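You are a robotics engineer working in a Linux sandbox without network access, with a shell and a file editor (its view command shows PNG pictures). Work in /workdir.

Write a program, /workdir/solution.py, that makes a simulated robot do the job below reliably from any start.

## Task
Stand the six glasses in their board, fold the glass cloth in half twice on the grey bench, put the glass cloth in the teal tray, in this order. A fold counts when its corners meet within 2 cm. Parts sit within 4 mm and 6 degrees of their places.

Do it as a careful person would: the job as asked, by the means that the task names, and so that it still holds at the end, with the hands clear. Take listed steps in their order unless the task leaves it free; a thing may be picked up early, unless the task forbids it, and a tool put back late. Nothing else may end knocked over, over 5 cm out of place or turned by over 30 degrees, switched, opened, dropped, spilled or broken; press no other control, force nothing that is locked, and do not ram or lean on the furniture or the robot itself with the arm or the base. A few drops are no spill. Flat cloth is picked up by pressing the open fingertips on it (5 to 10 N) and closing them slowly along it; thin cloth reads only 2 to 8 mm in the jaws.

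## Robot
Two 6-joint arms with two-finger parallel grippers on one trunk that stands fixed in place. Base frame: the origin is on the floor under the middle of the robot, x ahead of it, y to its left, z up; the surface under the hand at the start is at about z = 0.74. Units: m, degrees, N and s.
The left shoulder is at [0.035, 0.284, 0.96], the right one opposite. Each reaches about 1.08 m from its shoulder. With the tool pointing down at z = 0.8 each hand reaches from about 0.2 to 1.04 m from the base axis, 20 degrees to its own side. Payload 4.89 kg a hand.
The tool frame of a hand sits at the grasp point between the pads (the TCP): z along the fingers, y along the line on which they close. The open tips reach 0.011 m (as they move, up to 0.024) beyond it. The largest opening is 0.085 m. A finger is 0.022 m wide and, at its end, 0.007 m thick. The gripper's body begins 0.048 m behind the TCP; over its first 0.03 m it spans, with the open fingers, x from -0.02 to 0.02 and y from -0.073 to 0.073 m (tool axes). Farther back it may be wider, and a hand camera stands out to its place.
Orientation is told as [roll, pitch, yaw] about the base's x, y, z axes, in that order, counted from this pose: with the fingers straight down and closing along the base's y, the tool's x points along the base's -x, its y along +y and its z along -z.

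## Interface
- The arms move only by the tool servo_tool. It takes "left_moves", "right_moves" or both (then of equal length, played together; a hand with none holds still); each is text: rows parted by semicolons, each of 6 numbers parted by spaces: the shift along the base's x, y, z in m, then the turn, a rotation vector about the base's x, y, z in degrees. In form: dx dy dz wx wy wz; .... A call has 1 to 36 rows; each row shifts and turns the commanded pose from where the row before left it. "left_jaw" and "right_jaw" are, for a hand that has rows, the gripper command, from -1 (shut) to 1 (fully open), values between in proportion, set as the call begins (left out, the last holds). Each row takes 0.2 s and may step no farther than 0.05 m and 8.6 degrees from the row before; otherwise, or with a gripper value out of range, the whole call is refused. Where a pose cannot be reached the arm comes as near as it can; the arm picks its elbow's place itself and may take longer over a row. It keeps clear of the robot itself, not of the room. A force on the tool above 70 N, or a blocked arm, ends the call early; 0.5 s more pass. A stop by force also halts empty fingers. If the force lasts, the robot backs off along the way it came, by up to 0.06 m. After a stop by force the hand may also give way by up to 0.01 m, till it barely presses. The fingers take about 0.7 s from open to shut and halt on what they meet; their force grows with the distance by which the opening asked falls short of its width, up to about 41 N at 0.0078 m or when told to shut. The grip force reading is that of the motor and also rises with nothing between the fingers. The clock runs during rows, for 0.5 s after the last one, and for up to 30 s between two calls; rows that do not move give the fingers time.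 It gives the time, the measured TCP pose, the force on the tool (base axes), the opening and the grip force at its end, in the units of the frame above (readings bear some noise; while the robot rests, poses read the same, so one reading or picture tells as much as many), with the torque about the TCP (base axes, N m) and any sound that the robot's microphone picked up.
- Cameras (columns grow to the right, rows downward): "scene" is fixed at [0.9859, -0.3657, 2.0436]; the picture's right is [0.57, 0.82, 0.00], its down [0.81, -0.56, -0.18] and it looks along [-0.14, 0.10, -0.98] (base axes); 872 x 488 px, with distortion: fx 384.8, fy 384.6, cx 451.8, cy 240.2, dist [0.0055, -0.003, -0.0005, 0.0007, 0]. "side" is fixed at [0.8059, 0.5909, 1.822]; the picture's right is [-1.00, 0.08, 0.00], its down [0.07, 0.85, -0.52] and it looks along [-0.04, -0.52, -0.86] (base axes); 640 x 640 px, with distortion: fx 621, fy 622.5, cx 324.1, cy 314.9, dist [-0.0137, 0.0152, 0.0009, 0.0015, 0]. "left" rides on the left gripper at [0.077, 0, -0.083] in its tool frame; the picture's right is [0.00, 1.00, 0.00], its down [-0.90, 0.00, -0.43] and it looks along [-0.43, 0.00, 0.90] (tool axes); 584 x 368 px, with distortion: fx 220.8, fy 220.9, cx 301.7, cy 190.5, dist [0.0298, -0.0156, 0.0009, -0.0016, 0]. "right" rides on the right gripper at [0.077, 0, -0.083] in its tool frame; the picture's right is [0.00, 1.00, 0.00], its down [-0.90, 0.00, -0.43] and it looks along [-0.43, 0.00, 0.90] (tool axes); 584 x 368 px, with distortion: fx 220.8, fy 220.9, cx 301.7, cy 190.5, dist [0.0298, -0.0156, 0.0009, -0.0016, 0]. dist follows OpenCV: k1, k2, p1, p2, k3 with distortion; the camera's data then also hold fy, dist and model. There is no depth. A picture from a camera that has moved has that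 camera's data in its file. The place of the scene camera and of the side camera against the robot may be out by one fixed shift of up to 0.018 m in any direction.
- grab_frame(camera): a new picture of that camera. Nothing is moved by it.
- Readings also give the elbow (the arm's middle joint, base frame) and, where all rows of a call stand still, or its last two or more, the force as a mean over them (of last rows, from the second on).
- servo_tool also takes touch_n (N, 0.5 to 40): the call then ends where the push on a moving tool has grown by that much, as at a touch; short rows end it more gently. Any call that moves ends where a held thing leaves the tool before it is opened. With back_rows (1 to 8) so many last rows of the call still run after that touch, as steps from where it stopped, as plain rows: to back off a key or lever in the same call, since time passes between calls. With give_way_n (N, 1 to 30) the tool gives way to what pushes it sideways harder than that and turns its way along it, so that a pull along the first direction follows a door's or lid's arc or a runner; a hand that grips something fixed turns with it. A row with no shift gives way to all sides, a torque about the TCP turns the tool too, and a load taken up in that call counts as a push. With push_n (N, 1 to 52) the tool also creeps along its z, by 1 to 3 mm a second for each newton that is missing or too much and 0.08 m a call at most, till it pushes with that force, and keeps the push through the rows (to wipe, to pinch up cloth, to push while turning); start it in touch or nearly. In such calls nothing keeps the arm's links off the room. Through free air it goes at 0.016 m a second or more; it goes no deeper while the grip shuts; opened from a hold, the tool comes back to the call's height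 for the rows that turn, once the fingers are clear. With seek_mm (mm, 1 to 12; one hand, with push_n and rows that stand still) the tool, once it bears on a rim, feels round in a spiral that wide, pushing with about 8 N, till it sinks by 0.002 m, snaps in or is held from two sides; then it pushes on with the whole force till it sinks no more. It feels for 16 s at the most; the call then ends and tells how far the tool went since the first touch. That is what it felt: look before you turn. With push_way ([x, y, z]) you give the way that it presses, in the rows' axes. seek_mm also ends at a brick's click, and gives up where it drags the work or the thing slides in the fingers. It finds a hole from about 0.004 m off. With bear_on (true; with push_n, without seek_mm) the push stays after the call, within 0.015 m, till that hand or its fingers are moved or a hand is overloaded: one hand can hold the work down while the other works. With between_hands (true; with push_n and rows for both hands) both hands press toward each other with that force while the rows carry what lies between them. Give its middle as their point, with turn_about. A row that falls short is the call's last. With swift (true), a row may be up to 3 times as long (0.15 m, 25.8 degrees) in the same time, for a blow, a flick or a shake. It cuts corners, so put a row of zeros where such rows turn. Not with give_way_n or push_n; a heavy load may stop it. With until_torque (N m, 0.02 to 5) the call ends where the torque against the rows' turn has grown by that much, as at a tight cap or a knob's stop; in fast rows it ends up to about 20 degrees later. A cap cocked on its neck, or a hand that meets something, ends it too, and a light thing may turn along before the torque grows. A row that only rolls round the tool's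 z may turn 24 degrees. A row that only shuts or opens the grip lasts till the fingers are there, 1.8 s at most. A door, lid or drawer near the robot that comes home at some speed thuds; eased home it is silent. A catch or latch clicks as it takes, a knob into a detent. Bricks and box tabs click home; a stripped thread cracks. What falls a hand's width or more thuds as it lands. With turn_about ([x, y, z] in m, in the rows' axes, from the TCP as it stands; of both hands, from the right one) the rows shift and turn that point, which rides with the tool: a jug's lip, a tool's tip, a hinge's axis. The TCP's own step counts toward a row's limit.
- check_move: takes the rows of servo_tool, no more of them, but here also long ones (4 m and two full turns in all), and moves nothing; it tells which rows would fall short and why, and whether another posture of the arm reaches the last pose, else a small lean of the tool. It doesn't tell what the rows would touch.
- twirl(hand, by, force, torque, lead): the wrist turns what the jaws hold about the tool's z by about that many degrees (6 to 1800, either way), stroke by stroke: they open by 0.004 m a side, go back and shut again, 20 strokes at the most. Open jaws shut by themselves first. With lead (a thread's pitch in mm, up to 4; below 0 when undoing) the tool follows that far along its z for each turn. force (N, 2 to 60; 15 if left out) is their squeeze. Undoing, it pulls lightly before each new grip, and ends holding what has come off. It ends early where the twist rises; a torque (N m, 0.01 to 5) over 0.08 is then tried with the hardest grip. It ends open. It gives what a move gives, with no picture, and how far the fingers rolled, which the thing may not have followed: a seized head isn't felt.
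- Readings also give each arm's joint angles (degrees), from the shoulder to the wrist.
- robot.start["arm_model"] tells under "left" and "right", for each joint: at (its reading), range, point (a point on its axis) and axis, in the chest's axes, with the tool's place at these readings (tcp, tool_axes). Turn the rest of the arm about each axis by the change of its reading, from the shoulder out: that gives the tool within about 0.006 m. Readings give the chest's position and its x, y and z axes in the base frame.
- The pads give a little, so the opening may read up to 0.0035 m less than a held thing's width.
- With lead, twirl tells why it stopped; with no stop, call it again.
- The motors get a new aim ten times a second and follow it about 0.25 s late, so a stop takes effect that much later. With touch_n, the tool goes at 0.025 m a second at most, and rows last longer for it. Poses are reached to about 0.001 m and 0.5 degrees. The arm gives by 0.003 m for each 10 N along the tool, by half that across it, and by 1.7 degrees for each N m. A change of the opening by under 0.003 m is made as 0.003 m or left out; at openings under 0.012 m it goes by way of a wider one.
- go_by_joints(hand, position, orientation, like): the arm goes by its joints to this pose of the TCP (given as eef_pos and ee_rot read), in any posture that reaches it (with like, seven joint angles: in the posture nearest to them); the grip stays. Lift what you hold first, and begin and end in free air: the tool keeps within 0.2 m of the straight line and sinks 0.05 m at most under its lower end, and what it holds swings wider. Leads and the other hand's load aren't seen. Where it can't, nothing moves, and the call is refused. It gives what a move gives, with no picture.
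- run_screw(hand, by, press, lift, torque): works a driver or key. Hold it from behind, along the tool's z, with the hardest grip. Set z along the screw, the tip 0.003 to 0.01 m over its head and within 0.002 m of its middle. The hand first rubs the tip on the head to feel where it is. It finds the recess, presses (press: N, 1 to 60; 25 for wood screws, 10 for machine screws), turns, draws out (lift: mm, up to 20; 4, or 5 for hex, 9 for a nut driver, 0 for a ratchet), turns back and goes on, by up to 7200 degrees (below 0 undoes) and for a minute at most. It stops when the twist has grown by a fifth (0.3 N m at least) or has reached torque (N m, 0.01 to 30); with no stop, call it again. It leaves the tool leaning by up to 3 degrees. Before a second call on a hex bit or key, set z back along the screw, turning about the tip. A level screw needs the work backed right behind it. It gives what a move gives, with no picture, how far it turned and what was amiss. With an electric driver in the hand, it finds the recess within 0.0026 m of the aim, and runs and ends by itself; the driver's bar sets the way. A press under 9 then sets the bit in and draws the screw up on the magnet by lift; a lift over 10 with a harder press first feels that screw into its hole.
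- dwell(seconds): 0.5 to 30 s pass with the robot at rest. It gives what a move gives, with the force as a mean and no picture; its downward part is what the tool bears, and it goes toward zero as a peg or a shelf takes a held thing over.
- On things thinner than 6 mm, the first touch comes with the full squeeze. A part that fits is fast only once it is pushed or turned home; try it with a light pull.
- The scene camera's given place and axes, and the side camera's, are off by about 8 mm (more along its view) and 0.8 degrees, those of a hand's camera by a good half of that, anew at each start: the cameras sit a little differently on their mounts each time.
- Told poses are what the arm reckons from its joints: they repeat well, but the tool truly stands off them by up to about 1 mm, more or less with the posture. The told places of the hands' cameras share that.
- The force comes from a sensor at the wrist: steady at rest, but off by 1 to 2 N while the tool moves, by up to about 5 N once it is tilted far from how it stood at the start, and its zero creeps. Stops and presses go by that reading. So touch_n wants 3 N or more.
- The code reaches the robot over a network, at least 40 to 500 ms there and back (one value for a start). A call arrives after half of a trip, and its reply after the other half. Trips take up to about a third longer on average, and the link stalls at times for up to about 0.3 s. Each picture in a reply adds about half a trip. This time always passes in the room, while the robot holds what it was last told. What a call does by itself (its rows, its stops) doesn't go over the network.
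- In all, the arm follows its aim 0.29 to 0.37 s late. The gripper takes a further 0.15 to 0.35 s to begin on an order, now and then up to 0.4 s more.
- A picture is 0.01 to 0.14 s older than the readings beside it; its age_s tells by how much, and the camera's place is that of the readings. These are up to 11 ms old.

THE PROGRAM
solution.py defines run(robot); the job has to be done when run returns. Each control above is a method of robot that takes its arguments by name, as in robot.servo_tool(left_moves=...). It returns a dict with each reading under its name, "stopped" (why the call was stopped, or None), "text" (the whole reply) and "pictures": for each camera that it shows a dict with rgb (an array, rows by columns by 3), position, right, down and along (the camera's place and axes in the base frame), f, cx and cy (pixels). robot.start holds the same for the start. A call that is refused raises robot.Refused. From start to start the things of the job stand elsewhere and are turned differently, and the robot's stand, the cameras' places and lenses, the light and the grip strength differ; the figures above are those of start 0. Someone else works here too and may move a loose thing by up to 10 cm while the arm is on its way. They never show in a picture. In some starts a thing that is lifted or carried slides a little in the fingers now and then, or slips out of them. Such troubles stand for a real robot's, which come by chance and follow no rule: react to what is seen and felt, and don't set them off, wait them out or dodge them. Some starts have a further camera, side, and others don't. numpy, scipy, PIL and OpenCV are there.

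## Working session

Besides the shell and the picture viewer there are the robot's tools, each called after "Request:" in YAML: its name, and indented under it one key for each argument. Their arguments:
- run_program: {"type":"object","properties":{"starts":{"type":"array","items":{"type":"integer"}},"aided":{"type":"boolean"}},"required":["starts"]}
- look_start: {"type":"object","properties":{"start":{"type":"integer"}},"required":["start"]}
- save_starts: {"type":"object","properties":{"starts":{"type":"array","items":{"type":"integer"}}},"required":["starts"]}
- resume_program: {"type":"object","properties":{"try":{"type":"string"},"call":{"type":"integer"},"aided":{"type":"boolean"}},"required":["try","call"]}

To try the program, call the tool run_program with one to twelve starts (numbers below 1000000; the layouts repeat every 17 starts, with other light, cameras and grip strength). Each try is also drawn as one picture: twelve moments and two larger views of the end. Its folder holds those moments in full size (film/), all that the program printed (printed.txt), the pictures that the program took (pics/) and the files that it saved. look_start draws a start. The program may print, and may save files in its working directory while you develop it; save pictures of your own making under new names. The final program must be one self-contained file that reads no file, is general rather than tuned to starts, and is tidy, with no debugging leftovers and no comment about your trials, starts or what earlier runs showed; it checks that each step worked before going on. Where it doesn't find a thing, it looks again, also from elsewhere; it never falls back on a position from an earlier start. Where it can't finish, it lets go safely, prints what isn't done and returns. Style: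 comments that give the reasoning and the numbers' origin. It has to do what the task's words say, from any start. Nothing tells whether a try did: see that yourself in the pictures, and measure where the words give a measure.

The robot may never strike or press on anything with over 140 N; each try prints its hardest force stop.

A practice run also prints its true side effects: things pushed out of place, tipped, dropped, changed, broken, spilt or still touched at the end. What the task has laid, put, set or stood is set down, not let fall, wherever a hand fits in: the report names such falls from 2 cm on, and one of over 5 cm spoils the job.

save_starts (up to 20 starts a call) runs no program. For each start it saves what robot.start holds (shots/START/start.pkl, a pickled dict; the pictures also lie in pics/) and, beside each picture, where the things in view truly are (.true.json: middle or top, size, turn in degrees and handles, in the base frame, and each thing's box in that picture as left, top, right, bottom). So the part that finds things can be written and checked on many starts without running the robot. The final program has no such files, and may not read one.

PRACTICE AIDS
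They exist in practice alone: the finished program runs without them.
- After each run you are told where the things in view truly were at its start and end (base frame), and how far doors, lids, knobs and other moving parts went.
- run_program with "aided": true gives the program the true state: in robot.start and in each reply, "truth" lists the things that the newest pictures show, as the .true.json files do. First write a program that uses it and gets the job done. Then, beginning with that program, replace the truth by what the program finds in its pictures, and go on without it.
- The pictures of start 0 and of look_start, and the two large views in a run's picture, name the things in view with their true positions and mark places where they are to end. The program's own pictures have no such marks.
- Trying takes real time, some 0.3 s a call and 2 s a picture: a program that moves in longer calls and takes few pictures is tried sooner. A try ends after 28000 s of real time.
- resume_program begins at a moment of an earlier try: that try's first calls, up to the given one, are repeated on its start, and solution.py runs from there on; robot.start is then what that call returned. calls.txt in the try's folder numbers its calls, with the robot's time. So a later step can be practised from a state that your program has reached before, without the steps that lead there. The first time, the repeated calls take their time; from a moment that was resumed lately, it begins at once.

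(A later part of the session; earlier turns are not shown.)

```bash
cd /workdir && cat src/60_cloth.py
```

```text
# ---------------------------------------------------------------- the cloth

# Openings for a pinch: the wider, the more layers it takes and the more evenly it draws them in.
CORNER_PINCH, FOLD_PINCH, PACKET_PINCH = 0.035, 0.05, 0.058
THINNEST = 0.0012       # shut on nothing the fingers read under 1 mm, on one doubled layer 1.5 mm and more
PRESS = dict(push_n=8, push_way=[0, 0, -1])     # the task asks for 5 to 10 N
FINGERTIPS = (0.0, 0.0, tip_reach(0.0))
DIAGONAL = math.hypot(LONG, SHORT)


class Cloth:
    """Spreads the cloth, folds it twice and lays it in the tray.

    Cloth that is lowered onto the bench tucks its end under, and its layers slide on each other. So it is
    hung before the bench's near edge and drawn on over that edge, which leaves it flat and its layers even.
    Each step begins with a look and is chosen by the shape that lies there, so a mishap only costs steps.
    """

    def __init__(self, arms, eyes, bench):
        self.arms, self.eyes, self.bench = arms, eyes, bench
        self.holding = []
        self.laid_at = None
        self.open_side = np.array([0.0, -1.0])

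    # ------------------------------------------------------------ the steps

    def fold_twice(self):
        """Works till a packet of a quarter of the cloth's size lies on the bench."""
        for turn in range(2):
            try:
                self.fold_along(self.spread())
                sheet = self.find()
                if not sheet.oversize(LONG, SHORT / 2):
                    raise Mishap("the first fold is askew")
                self.fold_across(sheet)
                sheet = self.find()
                if not sheet.oversize(LONG / 2, SHORT / 2):
                    raise Mishap("the second fold is askew")
                return sheet
            except Mishap as mishap:
                print("!mishap", mishap)  # DEV
                self.set_down()
        raise Trouble("the cloth could not be folded")

    def spread(self):
        """Works till the cloth lies open; gives the ends of its long middle line."""
        for turn in range(3):
            sheet = self.find()
            if line := sheet.middle_line():
                return line
            if not (edge := sheet.long_edge()):
                self.fold_on_diagonal(sheet)
                sheet = self.find()
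                edge = sheet.top_flap()
            if edge:
                self.spread_by(sheet, edge)
        raise Mishap("the cloth does not lie open")

    def fold_on_diagonal(self, sheet):
        """Hangs the cloth by a corner; its lowest point is then the opposite one. Lays it down by these two."""
        arms, edge = self.arms, self.bench.edge
        for _, tip in sheet.corners():
            spot, inward = sheet.hold_at(tip)
            yaw = wrap(bearing(inward), 180.0)
            if self.pinch_pose("right", spot, yaw) is not None:
                break
        else:
            raise Mishap("no corner of the cloth can be reached")
        print("  corner", tip, spot, yaw)  # DEV
        arms.park(["left"])
        self.pinch({"right": (spot, yaw)}, sheet)
        backward = yaw - bearing(inward)
        # Drawn on aslant, 0.22 m up, the tail keeps between the board and the tray and its tip stays near the edge.
        start, end = np.array([edge - 0.05, 0.12]), np.array([edge + 0.33, -0.30])
        shifts = [np.array([0.0, y]) for y in np.arange(-0.04, 0.15, 0.02)]
        room = self.room()
        shift = max(shifts, key=lambda s: self.bench.grid.read(room, np.linspace(start, end, 20)[8:17] + s).min())
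        start, end = start + shift, end + shift
        yaw = wrap(bearing(start - end) + backward)
        high = self.tips("right", sheet.middle, DIAGONAL + 0.01, yaw)
        self.carry({"right": [raised(arms.aim["right"], 0.08), high, self.tips("right", start, DIAGONAL + 0.01, yaw),
                              self.tips("right", start, 0.22, yaw)]}, 0.2)
        self.carry({"right": self.tips("right", end, 0.22, yaw)}, 0.16)
        self.dev("tail")  # DEV
        expected = end + 0.38 * unit(start - end)
        tail = Sheet(self.bench, [self.eyes.look_at("left", at(expected, TOP), 0.3, 0.0)], expected)
        tip = tail.outline[np.argmax(np.linalg.norm(tail.outline - end, axis=1))]
        spot, inward = tail.hold_at(tip)
        print("  tail", tip, spot, tail.angle_at(tip, 0.05), norm(tip - end))  # DEV
        self.pinch({"left": (spot, nearest_turn(bearing(inward), -60.0))}, tail)
        # Across the weave the cloth gives by a few hundredths; the holds are 3 cm inside the corners.
        span = self.hang_taut({"left": -90.0, "right": wrap(90 + backward)}, DIAGONAL - 0.085, DIAGONAL)
        self.draw_on(span, LONG * SHORT / DIAGONAL, 0.035, DIAGONAL / 2)

    def spread_by(self, sheet, edge):
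        """Hangs the cloth by the corners of a long edge and lays it down open."""
        self.pinch_pair([sheet.hold_at(tip, 0.022)[0] for tip in edge], sheet)
        span = self.hang_taut({"left": -90.0, "right": 90.0}, LONG - 0.09, LONG - 0.01)
        self.draw_on(span, SHORT - 0.02, 0.03, LONG / 2)

    def fold_along(self, line):
        """Lifts the open cloth by its long middle line, so that its halves hang together, and lays it down."""
        self.dev("line", line=line)  # DEV
        self.pinch_pair(line, self.sheet, FOLD_PINCH)
        self.carry({h: raised(self.arms.aim[h], SHORT / 2 + 0.02) for h in HANDS}, 0.15)
        self.dev("hung")  # DEV
        self.draw_on(norm(line[0] - line[1]) + 0.002, SHORT / 2 - 0.02, 0.06, LONG / 2, 30.0)

    def fold_across(self, sheet):
        """Lifts the strip by its middle, turns it square to the bench's edge and lays it down."""
        self.arms.park(["left"])
        self.dev("centre", centre=sheet.centre())  # DEV
        self.pinch({"right": (sheet.centre(), bearing(sheet.deep))}, sheet, PACKET_PINCH, 0.002, 0.003)
        self.carry({"right": raised(self.arms.aim["right"], LONG / 2 + 0.02)}, 0.15)
        self.dev("hung")  # DEV
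        self.draw_on(0.0, LONG / 2 - 0.02, 0.06, SHORT / 4 + 0.03, 30.0)

    def lay_in_tray(self, sheet):
        """Pinches all four layers near the loose corners, so that they keep together, and lays the packet in."""
        arms, bench = self.arms, self.bench
        lead = sheet.along * np.sign(-sheet.along[0])
        aside = across(lead) * np.sign(across(lead) @ self.open_side)
        spot = sheet.middle + (sheet.reach(sheet.middle, lead) - 0.048) * lead
        spot = spot + (sheet.reach(spot, aside) - 0.04) * aside
        yaw = nearest_turn(bearing(lead) - 90, 90.0)
        self.pinch({"right": (spot, yaw)}, sheet, PACKET_PINCH, 0.004, 0.0075)
        hang = LONG / 2 - 0.042
        p = arms.aim["right"]
        self.carry({"right": [shifted(p, -0.06 * lead, 0.1), shifted(p, -0.1 * lead, hang + 0.06)]}, 0.15)
        self.dev("up")  # DEV
        way = heading(wrap(bench.tray[2], 180.0))
        yaw = nearest_turn(bearing(way) - 90, -90.0)
        end = bench.tray[:2] + 0.067 * way + ((spot - sheet.middle) @ across(lead)) * across(way)
        track = [(-0.2, hang + 0.01, 0), (-0.136, hang - 0.016, 0), (-0.111, hang - 0.035, 0), (-0.05, 0.059, 40), (0.0, 0.008, 40)]
        poses = [self.tips("right", end + s * way, 0.011 + z, yaw, roll * way) for s, z, roll in track]
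        self.carry({"right": [raised(poses[0], 0.04), poses[0]]}, 0.15)
        self.dev("ready")  # DEV
        self.carry({"right": poses[1:]}, 0.1, 1)
        self.dev("laid")  # DEV
        self.carry({"right": self.tips("right", end, 0.021, yaw)}, 0.1, 1)
        arms.grip({"right": 0.068}, wait=3)
        self.holding = []
        arms.go({"right": raised(arms.aim["right"], 0.08)}, speed=0.08)
        arms.resync()

    # ------------------------------------------------------------ seeing

    def find(self):
        """Looks at the cloth from straight above where it was laid, or else wherever it is."""
        arms, bench = self.arms, self.bench
        for farther in (0.0, 0.0, 0.06, 0.12):
            if self.laid_at is None:
                patch = largest_patch(bench.cloth_map(bench.overview(HANDS), bench.grid, TOP + 0.01)[0] > 0.5)
                if patch.sum() * bench.grid.cell ** 2 < 0.004:
                    continue
                cells = bench.grid.xy[patch]
                self.laid_at = (cells.min(0) + cells.max(0)) / 2, np.ptp(cells, axis=0)
            (middle, size), self.laid_at = self.laid_at, None
            # Between the picture's top and the fingers a camera sees about as deep as it is high.
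            distance, wide = max(0.28, size[0] + 0.08) + farther, size[1] > 0.3
            if wide:
                # Each hand looks at the end that it will take, so that the errors of its arm cancel.
                arms.travel({h: self.eyes.viewpoint(h, at(middle + [0.0, 0.16 * SIDE[h]], TOP), distance, 0.0)
                             for h in HANDS}, {h: OPEN for h in HANDS})
                views = [self.eyes.look(h) for h in HANDS]
            else:
                arms.park(["left"])
                views = [self.eyes.look_at("right", at(middle, TOP), distance, 0.0)]
            try:
                self.sheet = Sheet(bench, views, middle, 0.003 if wide else 0.007)
            except Mishap:
                continue
            self.dev("found" if self.sheet.whole else "partly")  # DEV
            if self.sheet.whole:
                return self.sheet
        raise Trouble("the cloth was not found on the bench")

    def check_unmoved(self, sheet, hands):
        """A last look from just over the pinch: the cloth has to lie where the sheet has it."""
        likeness, seen = self.bench.cloth_map([self.eyes.look(h) for h in hands], sheet.grid, sheet.z)
        gone, come = seen & (sheet.inside > 0.012) & (likeness < 0.3), seen & (sheet.inside < -0.012) & (likeness > 0.7)
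        print("  moved? gone %.1f come %.1f cm2" % (gone.sum() * 0.0225, come.sum() * 0.0225))  # DEV

    def room(self):
        """The distance from each cell of the bench to its edge, the board or the tray."""
        bench = self.bench
        return bench.grid.depth(bench.top() & ~bench.grid.fill(rectangle(bench.board, BOARD))
                                & ~bench.grid.fill(rectangle(bench.tray, TRAY)))

    def lane(self, half_width, depth):
        """The y at which a lane from the near edge is free farthest, with most to spare; and how far that is."""
        grid, edge = self.bench.grid, self.bench.edge
        x, y = grid.xy[:, 0, 0], grid.xy[0, :, 1]
        free = x[np.argmax((self.room() < 0) & (x[:, None] > edge + 0.02), axis=0)] - edge
        runs = [ndimage.minimum_filter1d(free, round(2 * (half_width + spare) / grid.cell)) for spare in (0.005, 0.02, 0.04, 0.06)]
        score = sum(weight * np.minimum(run, depth + 0.05) for weight, run in zip((1.0, 0.4, 0.2, 0.1), runs))
        best = np.argmax(score - 0.03 * np.abs(y + 0.03))
        return y[best], runs[0][best]

    def is_clear(self, p, opening):
        """True if the hand keeps off the glasses, and its fingertips off the board and the tray."""
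        bench = self.bench
        tips = p[:3] + np.array([(0.0, side * (opening / 2 + 0.004), tip_reach(opening)) for side in (-1, 1)]) @ axes(p).T
        glasses = at(holes_of(bench.board), SEAT + GLASS_HEIGHT)
        return bench.grid.read(self.room(), tips).min() > 0.012 and clearance(p, hand_points(opening), glasses) > 0.006

    # ------------------------------------------------------------ handling

    def tips(self, hand, xy, height, yaw, lean=(0.0, 0.0)):
        """The pose with the shut fingertips so high over a point of the bench."""
        p = self.arms.linkage[hand].eased(at(xy, TOP + height), FINGERTIPS, yaw, lean)
        if p is None:
            raise Mishap("the %s hand does not reach %s" % (hand, np.round(xy, 2)))
        return p

    def pinch_pose(self, hand, spot, yaw, opening=CORNER_PINCH, height=0.0):
        """The pose just over a pinch, pitched if need be but with both fingertips level; or None."""
        linkage = self.arms.linkage[hand]
        for pitch in (0, -8, 8, -16, 16, -24, 24):
            z = TOP + height + 0.003 + 0.011 * abs(math.sin(math.radians(pitch)))
            p = placed(at(spot, z), (0, 0, tip_reach(opening)), yaw, pitch * heading(yaw))
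            if linkage.reaches(p) and linkage.reaches(raised(p, 0.08)) and self.is_clear(p, opening):
                return p
        return None

    def pinch(self, spots, sheet, opening=CORNER_PINCH, height=0.0, least=THINNEST):
        """Presses the open fingertips on the cloth and shuts them till they hold at least so much.

        spots maps a hand to a place and a yaw; height is how thick the cloth lies there.
        """
        arms = self.arms
        poses = {h: self.pinch_pose(h, *spot, opening, height) for h, spot in spots.items()}
        if any(p is None for p in poses.values()):
            raise Mishap("there is no room to pinch the cloth")
        arms.travel({h: raised(p, 0.04) for h, p in poses.items()}, {h: opening for h in poses})
        self.check_unmoved(sheet, poses)
        for _ in range(3):
            arms.go({h: raised(p, 0.008) for h, p in poses.items()}, speed=0.1, opening={h: opening for h in poses}, wait=1)
            arms.go(poses, ramp=0, touch_n=6)
            for _ in range(3):
                arms.go({h: arms.aim[h] for h in poses}, wait=4, **PRESS)
                if min(arms.force(h)[2] for h in poses) > 5.6:
                    break
            arms.grip({h: 0.0 for h in poses}, wait=1, **PRESS)
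            print("  pinch", " ".join("%s %.1f mm %.1f N" % (h, 1000 * arms.width(h), arms.force(h)[2]) for h in poses))  # DEV
            self.holding += [h for h in poses if arms.width(h) > least]
            poses = {h: p for h, p in poses.items() if h not in self.holding}
            if not poses:
                return
            # Opened while they press, the fingertips lay back what they had drawn in.
            arms.grip({h: opening for h in poses}, wait=3, **PRESS)
            opening += 0.008
        arms.go({h: raised(p, 0.04) for h, p in poses.items()}, speed=0.1)
        raise Mishap("the pinch missed")

    def pinch_pair(self, spots, sheet, opening=CORNER_PINCH):
        """Pinches two places with the jaws shutting across the line between them, the cameras outward."""
        right, left = sorted(spots, key=lambda spot: spot[1])
        self.pinch({"left": (left, bearing(right - left)), "right": (right, bearing(left - right))}, sheet, opening)

    def holds(self, hand):
        return self.arms.width(hand) > THINNEST

    def carry(self, ways, speed, ramp=3):
        stopped = self.arms.go(ways, speed=speed, ramp=ramp, wait=2)
        if stopped or not all(self.holds(h) for h in self.holding):
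            raise Mishap(stopped or "the cloth slipped from the fingers")

    def fingertips(self, hand):
        p = self.arms.aim[hand]
        return p[:3] + axes(p) @ FINGERTIPS

    def hang_taut(self, yaws, least, most):
        """Lifts the cloth clear with both hands and parts them till it pulls; gives how far apart they are."""
        arms = self.arms
        span = min(norm(self.fingertips("left") - self.fingertips("right")), most - 0.03)
        y = self.lane(most / 2, SHORT)[0]

        def apart(span):
            return {h: self.tips(h, (self.bench.edge + 0.1, y + SIDE[h] * span / 2), 0.33, yaws[h]) for h in HANDS}

        def pull():
            return (arms.force("right")[1] - arms.force("left")[1]) / 2

        self.carry({h: [raised(arms.aim[h], 0.06), p] for h, p in apart(span - 0.015).items()}, 0.18)
        slack = pull()
        while span < most + 0.008:
            self.carry(apart(span), 0.1, 0)
            print("  span %.3f pull %.1f" % (span, pull() - slack))  # DEV
            if pull() - slack > 1.5:
                break
            span += 0.008
        self.dev("taut")  # DEV
        if not least < span < most:
            raise Mishap("the hands do not hold the corners that they should")
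        return span - 0.002 * (pull() - slack)

    def draw_on(self, span, hang, margin, half_width, roll=0.0):
        """Hangs what the hands hold before the bench, draws it on till its end is a margin inside, and lets go.

        Rolled forward, the fingers leave the pinched ridge lying the way it was drawn.
        """
        arms, edge = self.arms, self.bench.edge
        y, free = self.lane(half_width, hang + margin)
        yaws = {h: 90.0 * np.sign(arms.aim[h][5]) if span else 90.0 for h in self.holding}

        def poses(depth, height=0.0):
            # A rolled hand's lower finger needs more room.
            return {h: self.tips(h, (edge + depth, y + SIDE[h] * span / 2), max(height, 0.008 + 0.00015 * roll), yaws[h],
                                 (-roll, 0.0)) for h in yaws}

        def through(*places):
            return {h: [poses(*place)[h] for place in places] for h in yaws}

        def fits(depth):
            return all(self.is_clear(p, CORNER_PINCH) for p in poses(depth + 0.01).values())

        depth = min(hang + margin, free - 0.01)
        while roll > 0 and not fits(depth):
            roll -= 10
        while depth > 0.1 and not fits(depth):
            depth -= 0.005
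        print("  lane y %.3f free %.3f depth %.3f of %.3f roll %.0f" % (y, free, depth, hang + margin, roll))  # DEV
        height = min(self.fingertips(h)[2] for h in yaws) - TOP
        self.carry(through((-0.045, height)), 0.15)
        self.carry(through((-0.045, 0.025)), 0.15)
        way = [(depth, 0.0)]
        lacking = hang + margin - depth
        if lacking > 0.005:
            # Where the board is in the way, lifting draws the end in: 3.7 cm at the height that clears the glasses.
            way = [(depth - 0.03, 0.02), (depth + max(0.0, lacking - 0.037), min(0.085, 0.035 + 1.35 * lacking))] + way
        self.carry(through(*way), 0.12, 2)
        self.dev("drawn")  # DEV
        self.let_go(0.01)
        self.laid_at = np.array([edge + (margin + depth + 0.02) / 2, y]), (hang + 0.02, 2 * half_width)

    def let_go(self, forward):
        """Opens a little and withdraws, first forward, which tips the pinched ridge over the way it was drawn."""
        arms = self.arms
        hands, self.holding = self.holding, []
        arms.grip({h: 0.022 for h in hands}, wait=2)
        ways = {}
        for h in hands:
            p = shifted(arms.aim[h], (forward, 0.0), 0.004)
            clear = self.fingertips(h) + (forward, 0.0, 0.0) - 0.05 * axes(p)[:, 2]
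            ways[h] = [p, self.tips(h, clear, clear[2] - TOP, p[5], p[3:5]), self.tips(h, clear, 0.12, p[5])]
        arms.go(ways, speed=0.1, wait=1)
        arms.resync(hands)

    def set_down(self):
        """After a mishap: piles what is still held on a free place, with the held corners laid out to the sides."""
        arms, edge = self.arms, self.bench.edge
        self.holding = [h for h in self.holding if self.holds(h)]
        self.laid_at = None
        if self.holding:
            arms.park([h for h in HANDS if h not in self.holding])
            y = self.lane(0.22, 0.28)[0]
            ways = {}
            for h in self.holding:
                yaw, side = 90.0 * np.sign(arms.aim[h][5]), SIDE[h] * (len(self.holding) == 2)
                up = self.tips(h, self.fingertips(h)[:2], 0.5, arms.aim[h][5])
                ways[h] = [up] + [self.tips(h, (edge + 0.15, y + offset), height, yaw) for offset, height in
                                  ((0.08 * side, 0.5), (0.08 * side, 0.18), (0.19 * SIDE[h], 0.01))]
            arms.go(ways, speed=0.18, ramp=3)
            self.let_go(0.0)
```

```bash
cd /workdir && cat src/50_sheet.py src/30_bench.py; for f in dev/cdev.py dev/x.py dev/e1.py dev/aid.py dev/quiet.py dev/b.sh dev/build.sh dev/cl.sh dev/mock.py dev/lay.py dev/lib.py dev/mkstate.py; do echo "## $f"; cat $f; done
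```

```text
# ---------------------------------------------------------------- the cloth's shape

class Sheet:
    """The cloth as it lies, seen from above. `along` is its long way, `deep` its short way."""

    def __init__(self, bench, views, around, height=0.003):
        self.views, self.z = views, TOP + height
        self.grid = grid = Grid(np.asarray(around) - 0.36, np.asarray(around) + 0.36, 0.0015)
        likeness, seen = bench.cloth_map(views, grid, self.z)
        self.mask = largest_patch(ndimage.binary_opening(ndimage.gaussian_filter(likeness, 1.0) > 0.5))
        self.area = self.mask.sum() * grid.cell ** 2
        if self.area < 0.004:
            raise Mishap("the cloth is not where it was expected")
        self.inside = grid.depth(self.mask)
        self.whole = seen[(self.inside < 0) & (self.inside > -0.006)].mean() > 0.95
        contours = cv2.findContours(self.mask.astype(np.uint8), cv2.RETR_EXTERNAL, cv2.CHAIN_APPROX_NONE)[0]
        self.outline = max(contours, key=len)[:, 0, ::-1] * grid.cell + grid.low
        middle, size, turn = cv2.minAreaRect((self.outline * 1000).astype(np.float32))
        self.middle, self.length = np.array(middle) / 1000, max(size) / 1000
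        self.deep = heading(wrap(turn + 90 * (size[0] > size[1]), 180.0))       # away from the robot
        self.along = across(self.deep)

    def reach(self, starts, way):
        """How far it is from points to the outline in a direction; 0 for points that are off the cloth."""
        steps = np.arange(0.0, 0.5, 0.0005)
        depths = self.grid.read(self.inside, np.asarray(starts)[..., None, :] + steps[:, None] * way, -1.0)
        return steps[np.argmax(depths < 0, axis=-1)]

    def sides(self, way, marks, middle=None):
        """Where the outline lies before and behind the middle in a direction, at marks across that direction."""
        starts = (self.middle if middle is None else middle) + np.asarray(marks)[:, None] * across(way)
        return -self.reach(starts, -way), self.reach(starts, way)

    def farthest(self, way):
        return self.outline[np.argmax(self.outline @ way)]

    def near(self, point, radius):
        return self.grid.xy[self.mask & (np.linalg.norm(self.grid.xy - point, axis=2) < radius)]

    def angle_at(self, tip, radius):
        return 360.0 * len(self.near(tip, radius)) * self.grid.cell ** 2 / (math.pi * radius ** 2)

    def hold_at(self, tip, margin=0.02):
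        """The place nearest to a tip that has the margin of cloth all round, and the way from the tip to it."""
        inward = unit(self.near(tip, 0.06).mean(0) - tip)
        spots = tip + np.arange(0.026, 0.052, 0.001)[:, None] * inward
        return spots[np.argmax(np.minimum(self.grid.read(self.inside, spots), margin))], inward

    def corners(self):
        """Tips of the outline with how far each is from a right angle (degrees), the best first."""
        def angles(count):
            before, after = (np.roll(self.outline, k, axis=0) - self.outline for k in (count, -count))
            inward = self.grid.read(self.inside, self.outline + (before + after) / 3) > 0
            cosine = np.sum(before * after, 1) / np.maximum(np.linalg.norm(before, axis=1) * np.linalg.norm(after, axis=1), 1e-9)
            return np.where(inward, np.degrees(np.arccos(np.clip(cosine, -1, 1))), 180.0)

        # Judged by arms of 2.5 and 5 cm; blur rounds the short ones.
        sharpness = (angles(15) + angles(30)) / 2
        found = []
        while sharpness.min() < 170 and len(found) < 8:
            tip = self.outline[np.argmin(sharpness)]
            k = np.argmin(sharpness)
            found.append(((abs(angles(15)[k] - 95) + abs(angles(30)[k] - 90)) / 2, tip))
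            sharpness[np.linalg.norm(self.outline - tip, axis=1) < 0.05] = 180.0
        return sorted(found, key=lambda f: f[0])

    def long_edge(self):
        """Two square corners with a straight edge of the cloth's length between them, or None."""
        square = [tip for miss, tip in self.corners() if miss < 20]
        for a, b in sorted(itertools.combinations(square, 2), key=lambda pair: pair[0][0] + pair[1][0]):
            off_outline = np.abs(self.grid.read(self.inside, np.linspace(a, b, 30))).max()
            if abs(norm(a - b) - LONG) < 0.03 and off_outline < 0.025 and abs(unit(a - b)[1]) > 0.5:
                return a, b
        return None

    def top_flap(self):
        """The long edge of the upper flap of a cloth that lies folded on its diagonal, or None.

        The flaps are two right triangles, which overlap in the middle. Their red lines run 22 degrees apart,
        and the lines seen in the overlap are those of the upper one.
        """
        ends = [self.farthest(np.array([0.0, side])) for side in (1.0, -1.0)]
        along, middle = unit(ends[0] - ends[1]), (ends[0] + ends[1]) / 2
        trailing = across(along)
        edges = []
        for side, far_end in zip((1.0, -1.0), ends[::-1]):
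            half = self.outline[side * (self.outline - middle) @ along > 0.02]
            edges.append((half[np.argmax(half @ (trailing + 0.3 * side * along))], far_end))
        notch = (edges[0][0] + edges[1][0]) / 2 - 0.085 * trailing
        overlap = self.grid.fill(np.array([notch, middle + 0.16 * along + 0.03 * trailing, middle - 0.16 * along + 0.03 * trailing]))
        red = self.grid.mosaic(self.views, lambda v: v.red, self.z)[0]
        slope = ndimage.gaussian_filter(red, 1.3, order=(1, 0)) + 1j * ndimage.gaussian_filter(red, 1.3, order=(0, 1))
        # Four times the angle makes both sets of lines of a flap point the same way.
        lines = np.sum((slope ** 4 / (np.abs(slope) ** 2 + 1e-12))[overlap & (self.inside > 0.01)])
        agreement = [math.cos(np.angle(lines) - 4 * math.radians(bearing(tip - end))) for tip, end in edges]
        tip, end = edges[int(np.argmax(agreement))]
        print("  flaps", np.round(edges, 3).tolist(), np.round(agreement, 2), "%.3f" % norm(tip - end), self.angle_at(tip, 0.05))  # DEV
        return (tip, end) if LONG - 0.07 < norm(tip - end) < LONG + 0.03 else None

    def middle_line(self):
        """If the cloth lies open: a point of its long middle line 3 cm inside each end. Else None.

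        They are measured from the near edge, which trailed and so lies clean; the far one may be turned over.
        """
        marks = np.linspace(-0.19, 0.19, 20)
        near, far = self.sides(self.deep, marks)
        slope, offset = np.polyfit(marks, near, 1)
        deep = unit(self.deep - slope * self.along)
        line = self.middle + offset * self.deep + SHORT / 2 * deep
        right, left = self.sides(across(deep), np.linspace(-0.03, 0.13, 9), line)
        crooked = np.abs(near - offset - slope * marks).max()
        print("  flat? crooked %.3f depth %.3f..%.3f width" % (crooked, (far - near).min(), (far - near).max()), (left - right).round(3))  # DEV
        if crooked > 0.008 or (far - near).min() < 0.2 or np.abs(left - right - LONG).max() > 0.016:
            return None
        spots = [line + (ends[1:3].mean() - 0.03 * side) * across(deep) for ends, side in ((left, 1), (right, -1))]
        return [spot + (SHORT / 2 + self.sides(deep, np.linspace(-0.012, 0.012, 7), spot)[0].mean()) * deep for spot in spots]

    def oversize(self, length, width):
        """How much longer and wider than a rectangle the cloth is at the most, or None if it is not about that."""
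        near, far = self.sides(self.deep, np.linspace(-0.5, 0.5, 15) * (length - 0.04))
        right, left = self.sides(self.along, np.linspace(-0.5, 0.5, 9) * (width - 0.04))
        over = [left - right - length, far - near - width]
        if abs(np.median(over[0])) > 0.035 or abs(np.median(over[1])) > 0.035:
            return None
        print("  oversize", (1000 * over[0]).round(), (1000 * over[1]).round())  # DEV
        return over[0].max(), over[1].max()

    def centre(self):
        """The middle of a strip, from its ends and sides."""
        return (self.middle + np.mean(self.sides(self.along, np.linspace(-0.03, 0.03, 9))) * self.along
                + np.mean(self.sides(self.deep, np.linspace(-0.05, 0.05, 9))) * self.deep)


# ---------------------------------------------------------------- what is on the bench

def box_vertices(place, size):
    corners = rectangle(place, size)
    return np.vstack([at(corners, TOP), at(corners, TOP + size[2])])


def holes_of(place):
    along = heading(place[2])
    return [place[:2] + HOLE_PITCH * (i * along + j * across(along)) for i in (-1, 0, 1) for j in (-0.5, 0.5)]


def circle(radius):
    return radius * np.array([heading(a) for a in range(0, 360, 12)])


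def wooden(view):
    return view.yellow


def teal(view):
    return -view.red


def glassy(view):
    return -view.yellow


def fit_board(views, guess, reaches=(16, 8, 4, 3)):
    return fit_outline(views, lambda p: box_vertices(p, BOARD), guess, (0.02, 0.02, 8.0), wooden, 0.2, reaches)


def glass_vertices(middle, lean=(0.0, 0.0), part=1.0):
    """A glass, or that part of it next to the rim, as a cone: by its middle and the way its mouth leans."""
    cone = np.vstack([at(circle(RIM_RADIUS), GLASS_HEIGHT / 2),
                      at(circle(RIM_RADIUS + part * (FOOT_RADIUS - RIM_RADIUS)), GLASS_HEIGHT * (0.5 - part))])
    return middle + swing(-np.asarray(lean)).apply(cone)


def fit_rim(views, xy, foot=TOP, span=0.0):
    """A standing glass within span of xy, by its top quarter: lower down the wall mirrors the bench."""
    collar = glass_vertices((0.0, 0.0, foot + GLASS_HEIGHT / 2), part=0.25)
    xy = xy + best_shift(views, collar + at(xy, 0.0), glassy, span)[1][:2]
    return fit_outline(views, lambda p: collar + at(p, 0.0), xy, (0.02, 0.02), glassy, 0.03, (5, 3))


class Bench:
    """Where the bench's edges, the board and the tray are, and maps of what lies between them."""

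    def __init__(self, arms, eyes):
        self.arms, self.eyes = arms, eyes
        self.grid = Grid((0.25, -0.85), (1.35, 0.8), 0.004)
        self.edge = self.left = self.board = self.tray = None

    def survey(self):
        """The first look round: finds the furniture, then how each camera truly sits on its mount."""
        views = []
        for aside in (0.28, 0.18, 0.38):
            views += self.overview(HANDS, aside)
            if self.find_edges(views) and self.find_board(views) and self.find_tray(views):
                break
        else:
            raise Trouble("the bench, the board and the tray were not all found")
        self.arms.park(["left"])
        self.tray = self.calibrate("right", views, self.tray, TRAY, teal, 0.3)
        self.arms.park(["right"])
        self.board = self.calibrate("left", views, self.board, BOARD, wooden, 0.2)
        self.find_edges(views)

    def overview(self, hands, aside=0.28):
        """Pictures from 0.45 m up, each hand over its own half of the bench, near and far."""
        views = []
        for x in (0.57, 0.9):
            self.arms.travel({h: self.eyes.viewpoint(h, (x, aside * SIDE[h], TOP), 0.45, 0.0, (12.0, 0.0))
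                              for h in hands}, {h: OPEN for h in hands})
            views += [self.eyes.look(h) for h in hands]
        return views

    def calibrate(self, hand, overviews, place, size, tint_of, distance):
        """Fits a camera's mount and a box's place together, to views of the box from all round."""
        views = [view for view in overviews if view.hand == hand]

        def body(numbers):
            self.eyes.mount[hand] = numbers[3:]
            for view in views:
                view.set_mount(numbers[3:])
            return box_vertices(numbers[:3], size)

        for _ in range(2):
            for farther, yaw in ((1.0, 80.0), (1.5, 10.0), (1.1, -40.0), (1.0, -110.0)):
                views.append(self.eyes.look_at(hand, at(place, TOP + size[2]), distance * farther, yaw))
            # The description gives a hand's camera 4 to 5 mm and about half a degree of error.
            numbers, share = fit_outline(views, body, np.r_[place, np.zeros(6)],
                                         [0.02, 0.02, 8.0] + [0.004] * 3 + [0.008] * 3, tint_of, 0.2, (16, 8, 4, 3))
            print("calibrated", hand, numbers, share)  # DEV
            if share > 0.7:
                return numbers[:3]
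            views = self.overview([hand])
            place = self.find_rectangle(views, tint_of, size)
            if place is None:
                break
        raise Trouble("the %s camera could not be calibrated" % hand)

    def find_edges(self, views):
        """The bench's near and left edges: where the dark floor ends. The robot stands square to it."""
        light, seen = self.grid.mosaic(views, lambda v: v.light, TOP, lambda v: v.unhidden)
        x, y = self.grid.xy[:, 0, 0], self.grid.xy[0, :, 1]
        seen = ndimage.minimum_filter(seen, 7)

        def strongest(axis, sign, ticks, strip):
            slope = np.where(seen, sign * ndimage.gaussian_filter(light, 1.0, order=(1 - axis, axis)), 0.0)
            profile = np.median(np.compress(strip, slope, 1 - axis), 1 - axis) * (ticks > 0.3) * (ticks < 0.75)
            k = int(np.argmax(profile))
            if profile[k] < 0.015:
                return None
            # The light top bleeds into the dark floor by about 7 mm.
            return float(np.average(ticks[k - 2:k + 3], weights=np.maximum(profile[k - 2:k + 3], 0.0))) + 0.007 * sign

        self.edge = strongest(0, 1, x, np.abs(y) < 0.4) or self.edge
        if self.edge is not None:
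            self.left = strongest(1, -1, y, (x > self.edge + 0.05) & (x < self.edge + 0.45)) or self.left
        return self.edge is not None and self.left is not None

    def top(self, margin=0.0, grid=None):
        """The cells of the bench top."""
        middle = (self.edge + BENCH[0] / 2, self.left - BENCH[1] / 2, 0.0)
        return (grid or self.grid).fill(rectangle(middle, np.array(BENCH) - 2 * margin))

    def find_rectangle(self, views, tint_of, size):
        """The place of a box that is strongly tinted and has none of that tint round it, or None."""
        evidence, seen = self.grid.mosaic(views, lambda v: np.clip(tint_of(v) / 0.1 - 3, -1, 1), TOP + size[2])
        evidence = np.where(self.top() & seen, evidence, -1.0)
        stamp = Grid((-0.224, -0.224), (0.226, 0.226), self.grid.cell)
        best = (0.0, None)
        for angle in range(-90, 90, 3):
            inside = stamp.fill(rectangle((0, 0, angle), size))
            ring = stamp.fill(rectangle((0, 0, angle), np.array(size) + 0.05)) & ~inside
            score = cv2.filter2D(evidence, -1, (inside / inside.sum() - ring / ring.sum()) / 2)
            if score.max() > best[0]:
                best = (score.max(), np.r_[self.grid.peak(score), angle])
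        print("rectangle %.2f" % best[0])  # DEV
        # 1 is a perfect match; bare bench gives 0, and the board with all its glasses 0.3 to 0.5.
        if best[0] < 0.15:
            return None
        return fit_outline(views, lambda p: box_vertices(p, size), best[1], (0.02, 0.02, 8.0), tint_of, 0.2, (8, 4))[0]

    def find_board(self, views):
        self.board = self.find_rectangle(views, wooden, BOARD)
        return self.board is not None

    def find_tray(self, views):
        self.tray = self.find_rectangle(views, teal, TRAY)
        return self.tray is not None

    def glass_spots(self, views):
        """Places on the bench that are bluer than what is round them, as a glass is; the clearest first."""
        def bluish(view):
            return np.clip(-view.yellow, -0.01, 0.1) * (ndimage.minimum_filter(view.red, 7) > -0.25)

        # The tray and the wall behind it are bluish too, so the search ends there.
        tint = self.grid.mosaic(views, bluish, TOP + 0.04)[0] * self.top(-0.01) * (self.grid.xy[..., 1] > self.tray[1])
        score = ndimage.gaussian_filter(tint, 2.5) - ndimage.gaussian_filter(tint, 8.0)
        spots = []
        # From straight above a glass scores only about 0.02; bare bench stays under 0.007.
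        while score.max() > 0.009 and len(spots) < 12:
            spots.append(self.grid.peak(score))
            score[np.linalg.norm(self.grid.xy - spots[-1], axis=2) < 0.045] = 0.0
        return spots

    def cloth_map(self, views, grid, z):
        """How much each cell looks like cloth (0 to 1), and which cells were seen."""
        def creamy(view):
            # Where the picture is burnt out the tint is lost; nothing but the cloth is that light.
            return np.maximum(np.clip(view.yellow / 0.115, 0.0, 1.0), (view.rgb.max(2) > 248) & (view.light > 1.2))

        likeness, seen = grid.mosaic(views, creamy, z)
        beside_board = ~grid.fill(rectangle(self.board, np.array(BOARD) + 0.03))
        return likeness * self.top(-0.004, grid) * beside_board, seen


def largest_patch(mask):
    labels, count = ndimage.label(mask)
    if not count:
        return mask
    return ndimage.binary_fill_holes(labels == 1 + np.argmax(np.bincount(labels.ravel())[1:]))
## dev/cdev.py

def spread_of(C): return 1000*max(norm(C[i]-C[j]) for i in range(4) for j in range(i))
def _dev(self,tag,cam='scene',line=None,centre=None):
    r=self.arms.robot
    if tag not in ('found','partly','line','centre'): r.grab_frame(camera=cam)
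    c=r.T['glass cloth']; C=np.array(c['own_corners']); extra={k:v for k,v in c.items() if k not in('name','centre','corners','own_corners','lies_open','top_z','box')}
    if spread_of(C)<80:
        D=np.round((C-C.mean(0))*1000).astype(int); txt='x%s y%s z%s 3D %.0f 2D %.0f at %s'%(D[:,0],D[:,1],D[:,2],spread_of(C),spread_of(C[:,:2]),C.mean(0).round(3))
    elif norm(C[0]-C[3])<0.05 or norm(C[0]-C[1])<0.05:
        k=[(0,3),(1,2)] if norm(C[0]-C[3])<0.05 else [(0,1),(3,2)]
        txt='gaps '+' '.join(str(np.round(1000*(C[a]-C[b])*np.sign(C[a,2]-C[b,2]+1e-9)).astype(int))+'@'+str(C[a,:2]) for a,b in k)
    else: txt=str(C.tolist())
    if line is not None:
        near=C[np.argsort(C[:,0])[:2],:2]; near=near[np.argsort(-near[:,1])]; a=unit(near[0]-near[1]); d=-across(a)
        txt='err across/along '+' '.join(str(np.round(1000*np.array([(p-n)@d-SHORT/2,abs((p-n)@a)-0.03]),1)) for p,n in zip(line,near))
    if centre is not None:
        k=np.argsort(C[:,1]); a=unit(C[k[2:],:2].mean(0)-C[k[:2],:2].mean(0)); txt='err along %.1f across %.1f'%(1000*(centre-C[:,:2].mean(0))@a,1000*(centre-C[:,:2].mean(0))@-across(a)-73.5)
    print('[%d t=%.0f real=%.0f] %s'%(r.n,r.t,time.time()-r.t0,tag),txt,'open',c['lies_open'],'top',c['top_z'],extra or '')
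Cloth.dev=_dev
def setup(robot):
    """survey, or the state of the run that is resumed"""
    robot=Spy(robot); A=Arms(robot); E=Eyes(A); B=Bench(A,E)
    if robot.t<1: B.survey(); print(B.edge,B.left,robot.t); return robot,A,E,B,False
    robot.grab_frame(camera='scene'); t=robot.T['linen tray']['top']
    s=min(STATE.values(),key=lambda s:norm(np.array(s['tray'][:2])-t[:2]))
    E.mount={h:np.array(m) for h,m in s['mount'].items()}; E.grey={h:np.array(m,np.float32) for h,m in s['grey'].items()}
    B.board,B.tray,B.edge,B.left=np.array(s['board']),np.array(s['tray']),s['edge'],s['left']
    return robot,A,E,B,True
## dev/x.py
def run(robot):
    robot,A,E,B,resumed=setup(robot)
    try:
        if not resumed: Glasses(A,E,B).stand_all(); print('GLASSES',robot.n)
        C=Cloth(A,E,B); sheet=C.fold_twice(); C.lay_in_tray(sheet); C.dev('END'); E.look_at('right',at(B.tray,TOP),0.3,0.0)
    except (Trouble,Mishap) as e: print('TROUBLE',e)
    print('done',robot.n,robot.t)
## dev/e1.py
def CC(robot):
    robot.grab_frame(camera='side' if robot.side else 'scene'); return np.array(robot.T['glass cloth']['own_corners'])
def run(robot):
    side='side' in robot.start['pictures']
    robot,A,E,B,resumed=setup(robot); robot.side=False; C=Cloth(A,E,B)
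    A.aim['left'][5]=nearest_turn(A.aim['left'][5],0); 
    for w in (0.035,0.024,0.05):
        for off in (0,0.005,-0.005,0.01):
            c=CC(robot); near=c[np.argsort(c[:,0])[:2],:2]; near=near[np.argsort(-near[:,1])]; a=unit(near[0]-near[1]); d=-across(a)
            idx={'left':np.argsort(-c[:,1])[:2],'right':np.argsort(c[:,1])[:2]}
            idx={h:i[np.argsort(c[i,0])] for h,i in idx.items()}
            S={'left':(near[0]+(SHORT/2+off)*d-0.03*a,bearing(-a)),'right':(near[1]+(SHORT/2+off)*d+0.03*a,bearing(a))}
            P={h:C.pinch_pose(h,*s,w) for h,s in S.items()}
            if A.aim['left'][2]>0.85: A.travel({h:raised(p,0.04) for h,p in P.items()},{h:w for h in P})
            A.go({h:raised(p,0.008) for h,p in P.items()},speed=0.1,opening={h:w for h in P},wait=1)
            T0={h:np.array(A.reading[h+'_wrist_torque']) for h in P}
            A.go(P,ramp=0,touch_n=6)
            for _ in range(3):
                A.go({h:A.aim[h] for h in P},wait=4,**PRESS)
                if min(A.force(h)[2] for h in P)>5.6: break
            T1={h:(np.array(A.reading[h+'_wrist_torque'])-T0[h])[1] for h in P}; F={h:A.force(h).round(1) for h in P}; W0={h:A.width(h) for h in P}
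            A.grip({h:0 for h in P},wait=1,**PRESS); W={h:A.width(h) for h in P}; c1=CC(robot)
            print('w %.3f off %2.0f'%(w,1000*off),' | '.join('%s w0 %.1f w %.1f move %s T %.3f F %s lean %s'%(h[0],1000*W0[h],1000*W[h],np.round(1000*(c1-c)[idx[h],:2]@d).astype(int),T1[h],F[h],A.measured(h)[3:5].round(1)) for h in P),'depth',[round(1000*norm(c[i[0]]-c[i[1]])) for i in idx.values()])
            A.grip({h:w+0.002 for h in P},wait=3,**PRESS)
            A.go({h:raised(A.aim[h],0.03) for h in P},speed=0.1); A.resync()
    print('done')
## dev/aid.py

import time, json, pickle
np.set_printoptions(precision=4,suppress=True,linewidth=200)
class Spy:
    """dev only: passes calls on, keeps the truth, logs"""
    def __init__(s,r):
        s.r=r; s.start=r.start; s.Refused=r.Refused; s.T={}; s.last=[]; s.note(r.start); s.t0=time.time(); s.n=0; s.t=r.start.get('t') or 0
    def note(s,o):
        if o.get('truth'):
            s.last=o['truth']
            for t in o['truth']: s.T[t['name']]=t
    def __getattr__(s,n):
        f=getattr(s.r,n)
        def g(**k):
            o=f(**k); s.note(o); s.n+=1; s.t=o.get('t') or s.t
            if o.get('stopped') and 'as much as was asked' not in o['stopped']: print('   [%d t=%.1f]'%(s.n,s.t),'STOP',o['stopped'][:90])
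            snd=[l[:140] for l in o.get('text','').split('\n') if 'sound' in l or 'heard' in l or 'short' in l or 'could not' in l]
            if snd: print('   [%d]'%s.n,snd)
            return o
        return g
    def things(s,name): return [t for t in s.last if t['name']==name]
_look=Eyes.look
def _logged(self,hand):
    v=_look(self,hand); r=self.arms.robot
    with open('looks.jsonl','a') as f: f.write(json.dumps(dict(n=r.n,t=r.t,hand=hand,tool=v.tool.tolist(),opening=v.opening,mount=list(self.mount[hand]),grey=self.grey[hand].tolist(),truth=r.last))+'\n')
    return v
Eyes.look=_logged
## dev/quiet.py

_print=print
def print(*a,**k):
    with open('log.txt','a') as f: _print(*a,**k,file=f)
    if a and str(a[0]).startswith(('done','TROUBLE','!')): _print(*a,**k)
## dev/b.sh
#!/bin/bash
cd /workdir; bash dev/build.sh dev/quiet.py dev/aid.py dev/state.py dev/cdev.py ${1:-dev/x.py}
## dev/build.sh
#!/bin/bash
# build.sh extra.py : solution.py = library parts + extra
cd /workdir; cat src/[0-8]*.py "$@" > solution.py; python3 -m py_compile solution.py
## dev/cl.sh
#!/bin/bash
# compact cloth log
for d in "$@"; do echo "== $d"; f=$(ls -d /workdir/runs/$d | head -1)/log.txt; (grep -q GLASSES $f && sed -n '/GLASSES/,$p' $f || cat $f) | grep -vE "${X:-GLASSES|done|TROUBLE}" | awk '/span/{l=$0;next} {if(l){print l;l=""} print}' | python3 -c "
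import sys,re
for l in sys.stdin:
    l=re.sub(r' real=\d+','',l.rstrip()); l=re.sub(r'(?<![\d.])(-?[01]\.\d+)(?![\d.]* ?(N|mm|cm2|come))',lambda m:'%d'%round(1000*float(m.group(1))),l) if not re.search('pull|err|moved|flaps',l) else l
    l=re.sub(r'(\d\.\d)\d{4,}',r'\1',l); l=re.sub(r'\s+',' ',l).replace(', ',',').replace('[ ','[')
    print(l[:${W:-150}])"; done
## dev/mock.py
"""dev: kinematic stand-in, to catch plain errors. usage: python3 dev/mock.py [start]"""
import sys,pickle,json,runpy,numpy as np
from scipy.spatial.transform import Rotation as R
sys.path.insert(0,'/workdir/dev')
s=int(sys.argv[1]) if len(sys.argv)>1 else 0
class Mock:
    class Refused(Exception): pass
    def __init__(m):
        m.start=pickle.load(open(f'/workdir/shots/{s}/start.pkl','rb')); T=[]
        for c in ('scene',): T+=json.load(open(f'/workdir/shots/{s}/pics/000_{c}.true.json'))['things']
        m.start['truth']=T; m.o=dict(m.start); m.o['stopped']=None; m.n=0
    def servo_tool(m,**k):
        o=dict(m.o); n=0
        for h in('left','right'):
            if h+'_moves' in k:
                rows=np.array([[float(v) for v in r.split()] for r in k[h+'_moves'].split(';')]); assert len(rows)<=36; n=len(rows)
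                assert np.linalg.norm(rows[:,:3],axis=1).max()<=0.0501*(3 if k.get('swift') else 1) and np.linalg.norm(rows[:,3:],axis=1).max()<=8.6*(3 if k.get('swift') else 1),rows
                r=R.from_euler('xyz',o[h+'_ee_rot'],degrees=True)
                for w in rows[:,3:]: r=R.from_rotvec(w,degrees=True)*r
                o[h+'_eef_pos']=list(np.array(o[h+'_eef_pos'])+rows[:,:3].sum(0)); o[h+'_ee_rot']=list(r.as_euler('xyz',degrees=True))
                if h+'_jaw' in k: o[h+'_grip_width']=max(0.002,(k[h+'_jaw']+1)/2*0.085)
        o['t']+=0.2*n+0.6; m.o=o; m.n+=1; assert m.n<3000; return o
    def dwell(m,seconds): m.o['t']+=seconds; return m.o
    def grab_frame(m,camera): return dict(pictures={camera:m.start['pictures'][camera]},truth=m.start['truth'],stopped=None,text='')
runpy.run_path('/workdir/solution.py')['run'](Mock())
## dev/lay.py
import sys; sys.path.insert(0,'/workdir/dev')
from lib import *
import json,glob
def layout(s):
    T={}
    for f in glob.glob('/workdir/shots/%d/pics/*.true.json'%s):
        d=json.load(open(f))
        for t in (d if isinstance(d,list) else d['things']): T[t['name']]=t
    B=Bench(None,None); b=T['tasting board']; t=T['linen tray']; g=T['grey bench']['top']
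    B.board=np.array([*b['centre'][:2],b['yaw']]); B.tray=np.array([*t['top'][:2],t['yaw']]); B.edge=g[0]-0.34; B.left=g[1]+0.59
    return B
if __name__=='__main__':
  ims=[]
  for s in range(17):
    B=layout(s); C=Cloth(None,None,B)
    print(s,'edge %.2f'%B.edge,'W',np.round(C.lane(0.261,0.28),3),'flat',np.round(C.lane(0.216,0.3),3),'tail',np.round(C.lane(0.1,0.33),3))
    R=C.room()>0; im=np.dstack([R*200]*3).astype(np.uint8)[35:240,10:400]; im=np.ascontiguousarray(im[::-1,::-1]); cv2.putText(im,str(s),(5,20),0,0.6,(0,255,255),2); ims.append(im)
  ims+=[ims[0]*0]*3
  cv2.imwrite('/workdir/pics/m.png',np.vstack([np.hstack(ims[i:i+4]) for i in range(0,20,4)]))
## dev/lib.py
import glob,json,pickle,os,sys
_src=''.join(open(f).read() for f in sorted(glob.glob('/workdir/src/[0-8]*.py')))
open('/tmp/allsrc.py','w').write(_src); exec(compile(_src,'/tmp/allsrc.py','exec'))
np.set_printoptions(precision=4,suppress=True,linewidth=160)
def loadpic(f):
    p=json.load(open(f[:-4]+'.json')); p['rgb']=cv2.imread(f)[...,::-1].copy(); return p
def looks(run,mount=True,only=None):
    """views of a run, as the program saw them"""
    d=glob.glob('/workdir/runs/'+run)[0]; out=[]
    F={h:[f for f in sorted(glob.glob(d+'/pics/*_%s.png'%h),key=lambda x:int(os.path.basename(x).split('_')[0])) if '/000_' not in f] for h in HANDS}
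    J=[json.loads(l) for l in open(d+'/looks.jsonl')]
    for h in HANDS:
        mine=[j for j in J if j['hand']==h]
        for j,f in zip(mine,F[h][len(F[h])-len(mine):]): j['file']=f
    for j in J:
        if only is not None and j['n'] not in only: continue
        f=j['file']
        v=View(j['hand'],loadpic(f),np.array(j['tool']),j['opening'])
        if mount: v.set_mount(np.array(j['mount']))
        v.develop(np.array(j['grey'],np.float32)); v.j=j; v.file=f; v.n=j['n']; out.append(v)
    return out
def truth(s):
    T={}; G=[]
    for c in ('scene','side','left','right'):
        for t in json.load(open(f'/workdir/shots/{s%17}/pics/000_{c}.true.json'))['things']:
            if t['name']=='tasting glass':
                if t['centre'] not in G: G.append(t['centre'])
            else: T[t['name']]=t
    T['glasses']=np.array(G); return T
def save(f,img): cv2.imwrite('/workdir/pics/'+f,np.clip(img,0,255).astype(np.uint8)[...,::-1] if img.ndim==3 else np.clip(img,0,255).astype(np.uint8))
def tile(ims,cols):
    ims=[np.dstack([i]*3) if i.ndim==2 else i for i in ims]
    H=max(i.shape[0] for i in ims); W=max(i.shape[1] for i in ims); rows=(len(ims)+cols-1)//cols
    M=np.zeros((rows*H,cols*W,3),np.float32)
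    for k,i in enumerate(ims): M[k//cols*H:k//cols*H+i.shape[0],k%cols*W:k%cols*W+i.shape[1]]=i
    return M
## dev/mkstate.py
"""collects the survey's results of earlier runs, for resumed runs"""
import glob,json,re,os,sys
S={}
for run in sys.argv[1:]:
    d='/workdir/runs/'+run; J=[json.loads(l) for l in open(d+'/looks.jsonl')]; L=open(d+'/log.txt').read()
    cal={m[0]:[float(x) for x in m[1].split()] for m in re.findall(r'calibrated (\w+) \[([^\]]*)\]',L)}
    e=re.search(r'^(0\.\d+) (0\.\d+) ',L,re.M); old=int(run[:3])<=41
    b=[t for t in J[-1]['truth'] if t['name']=='tasting board'][0]
    S[run]=dict(mount={h:[j for j in J if j['hand']==h][-1]['mount'] if h=='left' else cal[h][3:] for h in('left','right')},grey={h:[j for j in J if j['hand']==h][-1]['grey'] for h in('left','right')},
        board=b['centre'][:2]+[b['yaw']],tray=cal['right'][:3],edge=float(e[1])+0.007*old,left=float(e[2])-0.007*old)
open('/workdir/dev/state.py','w').write('STATE='+repr(S)+'\n')
```

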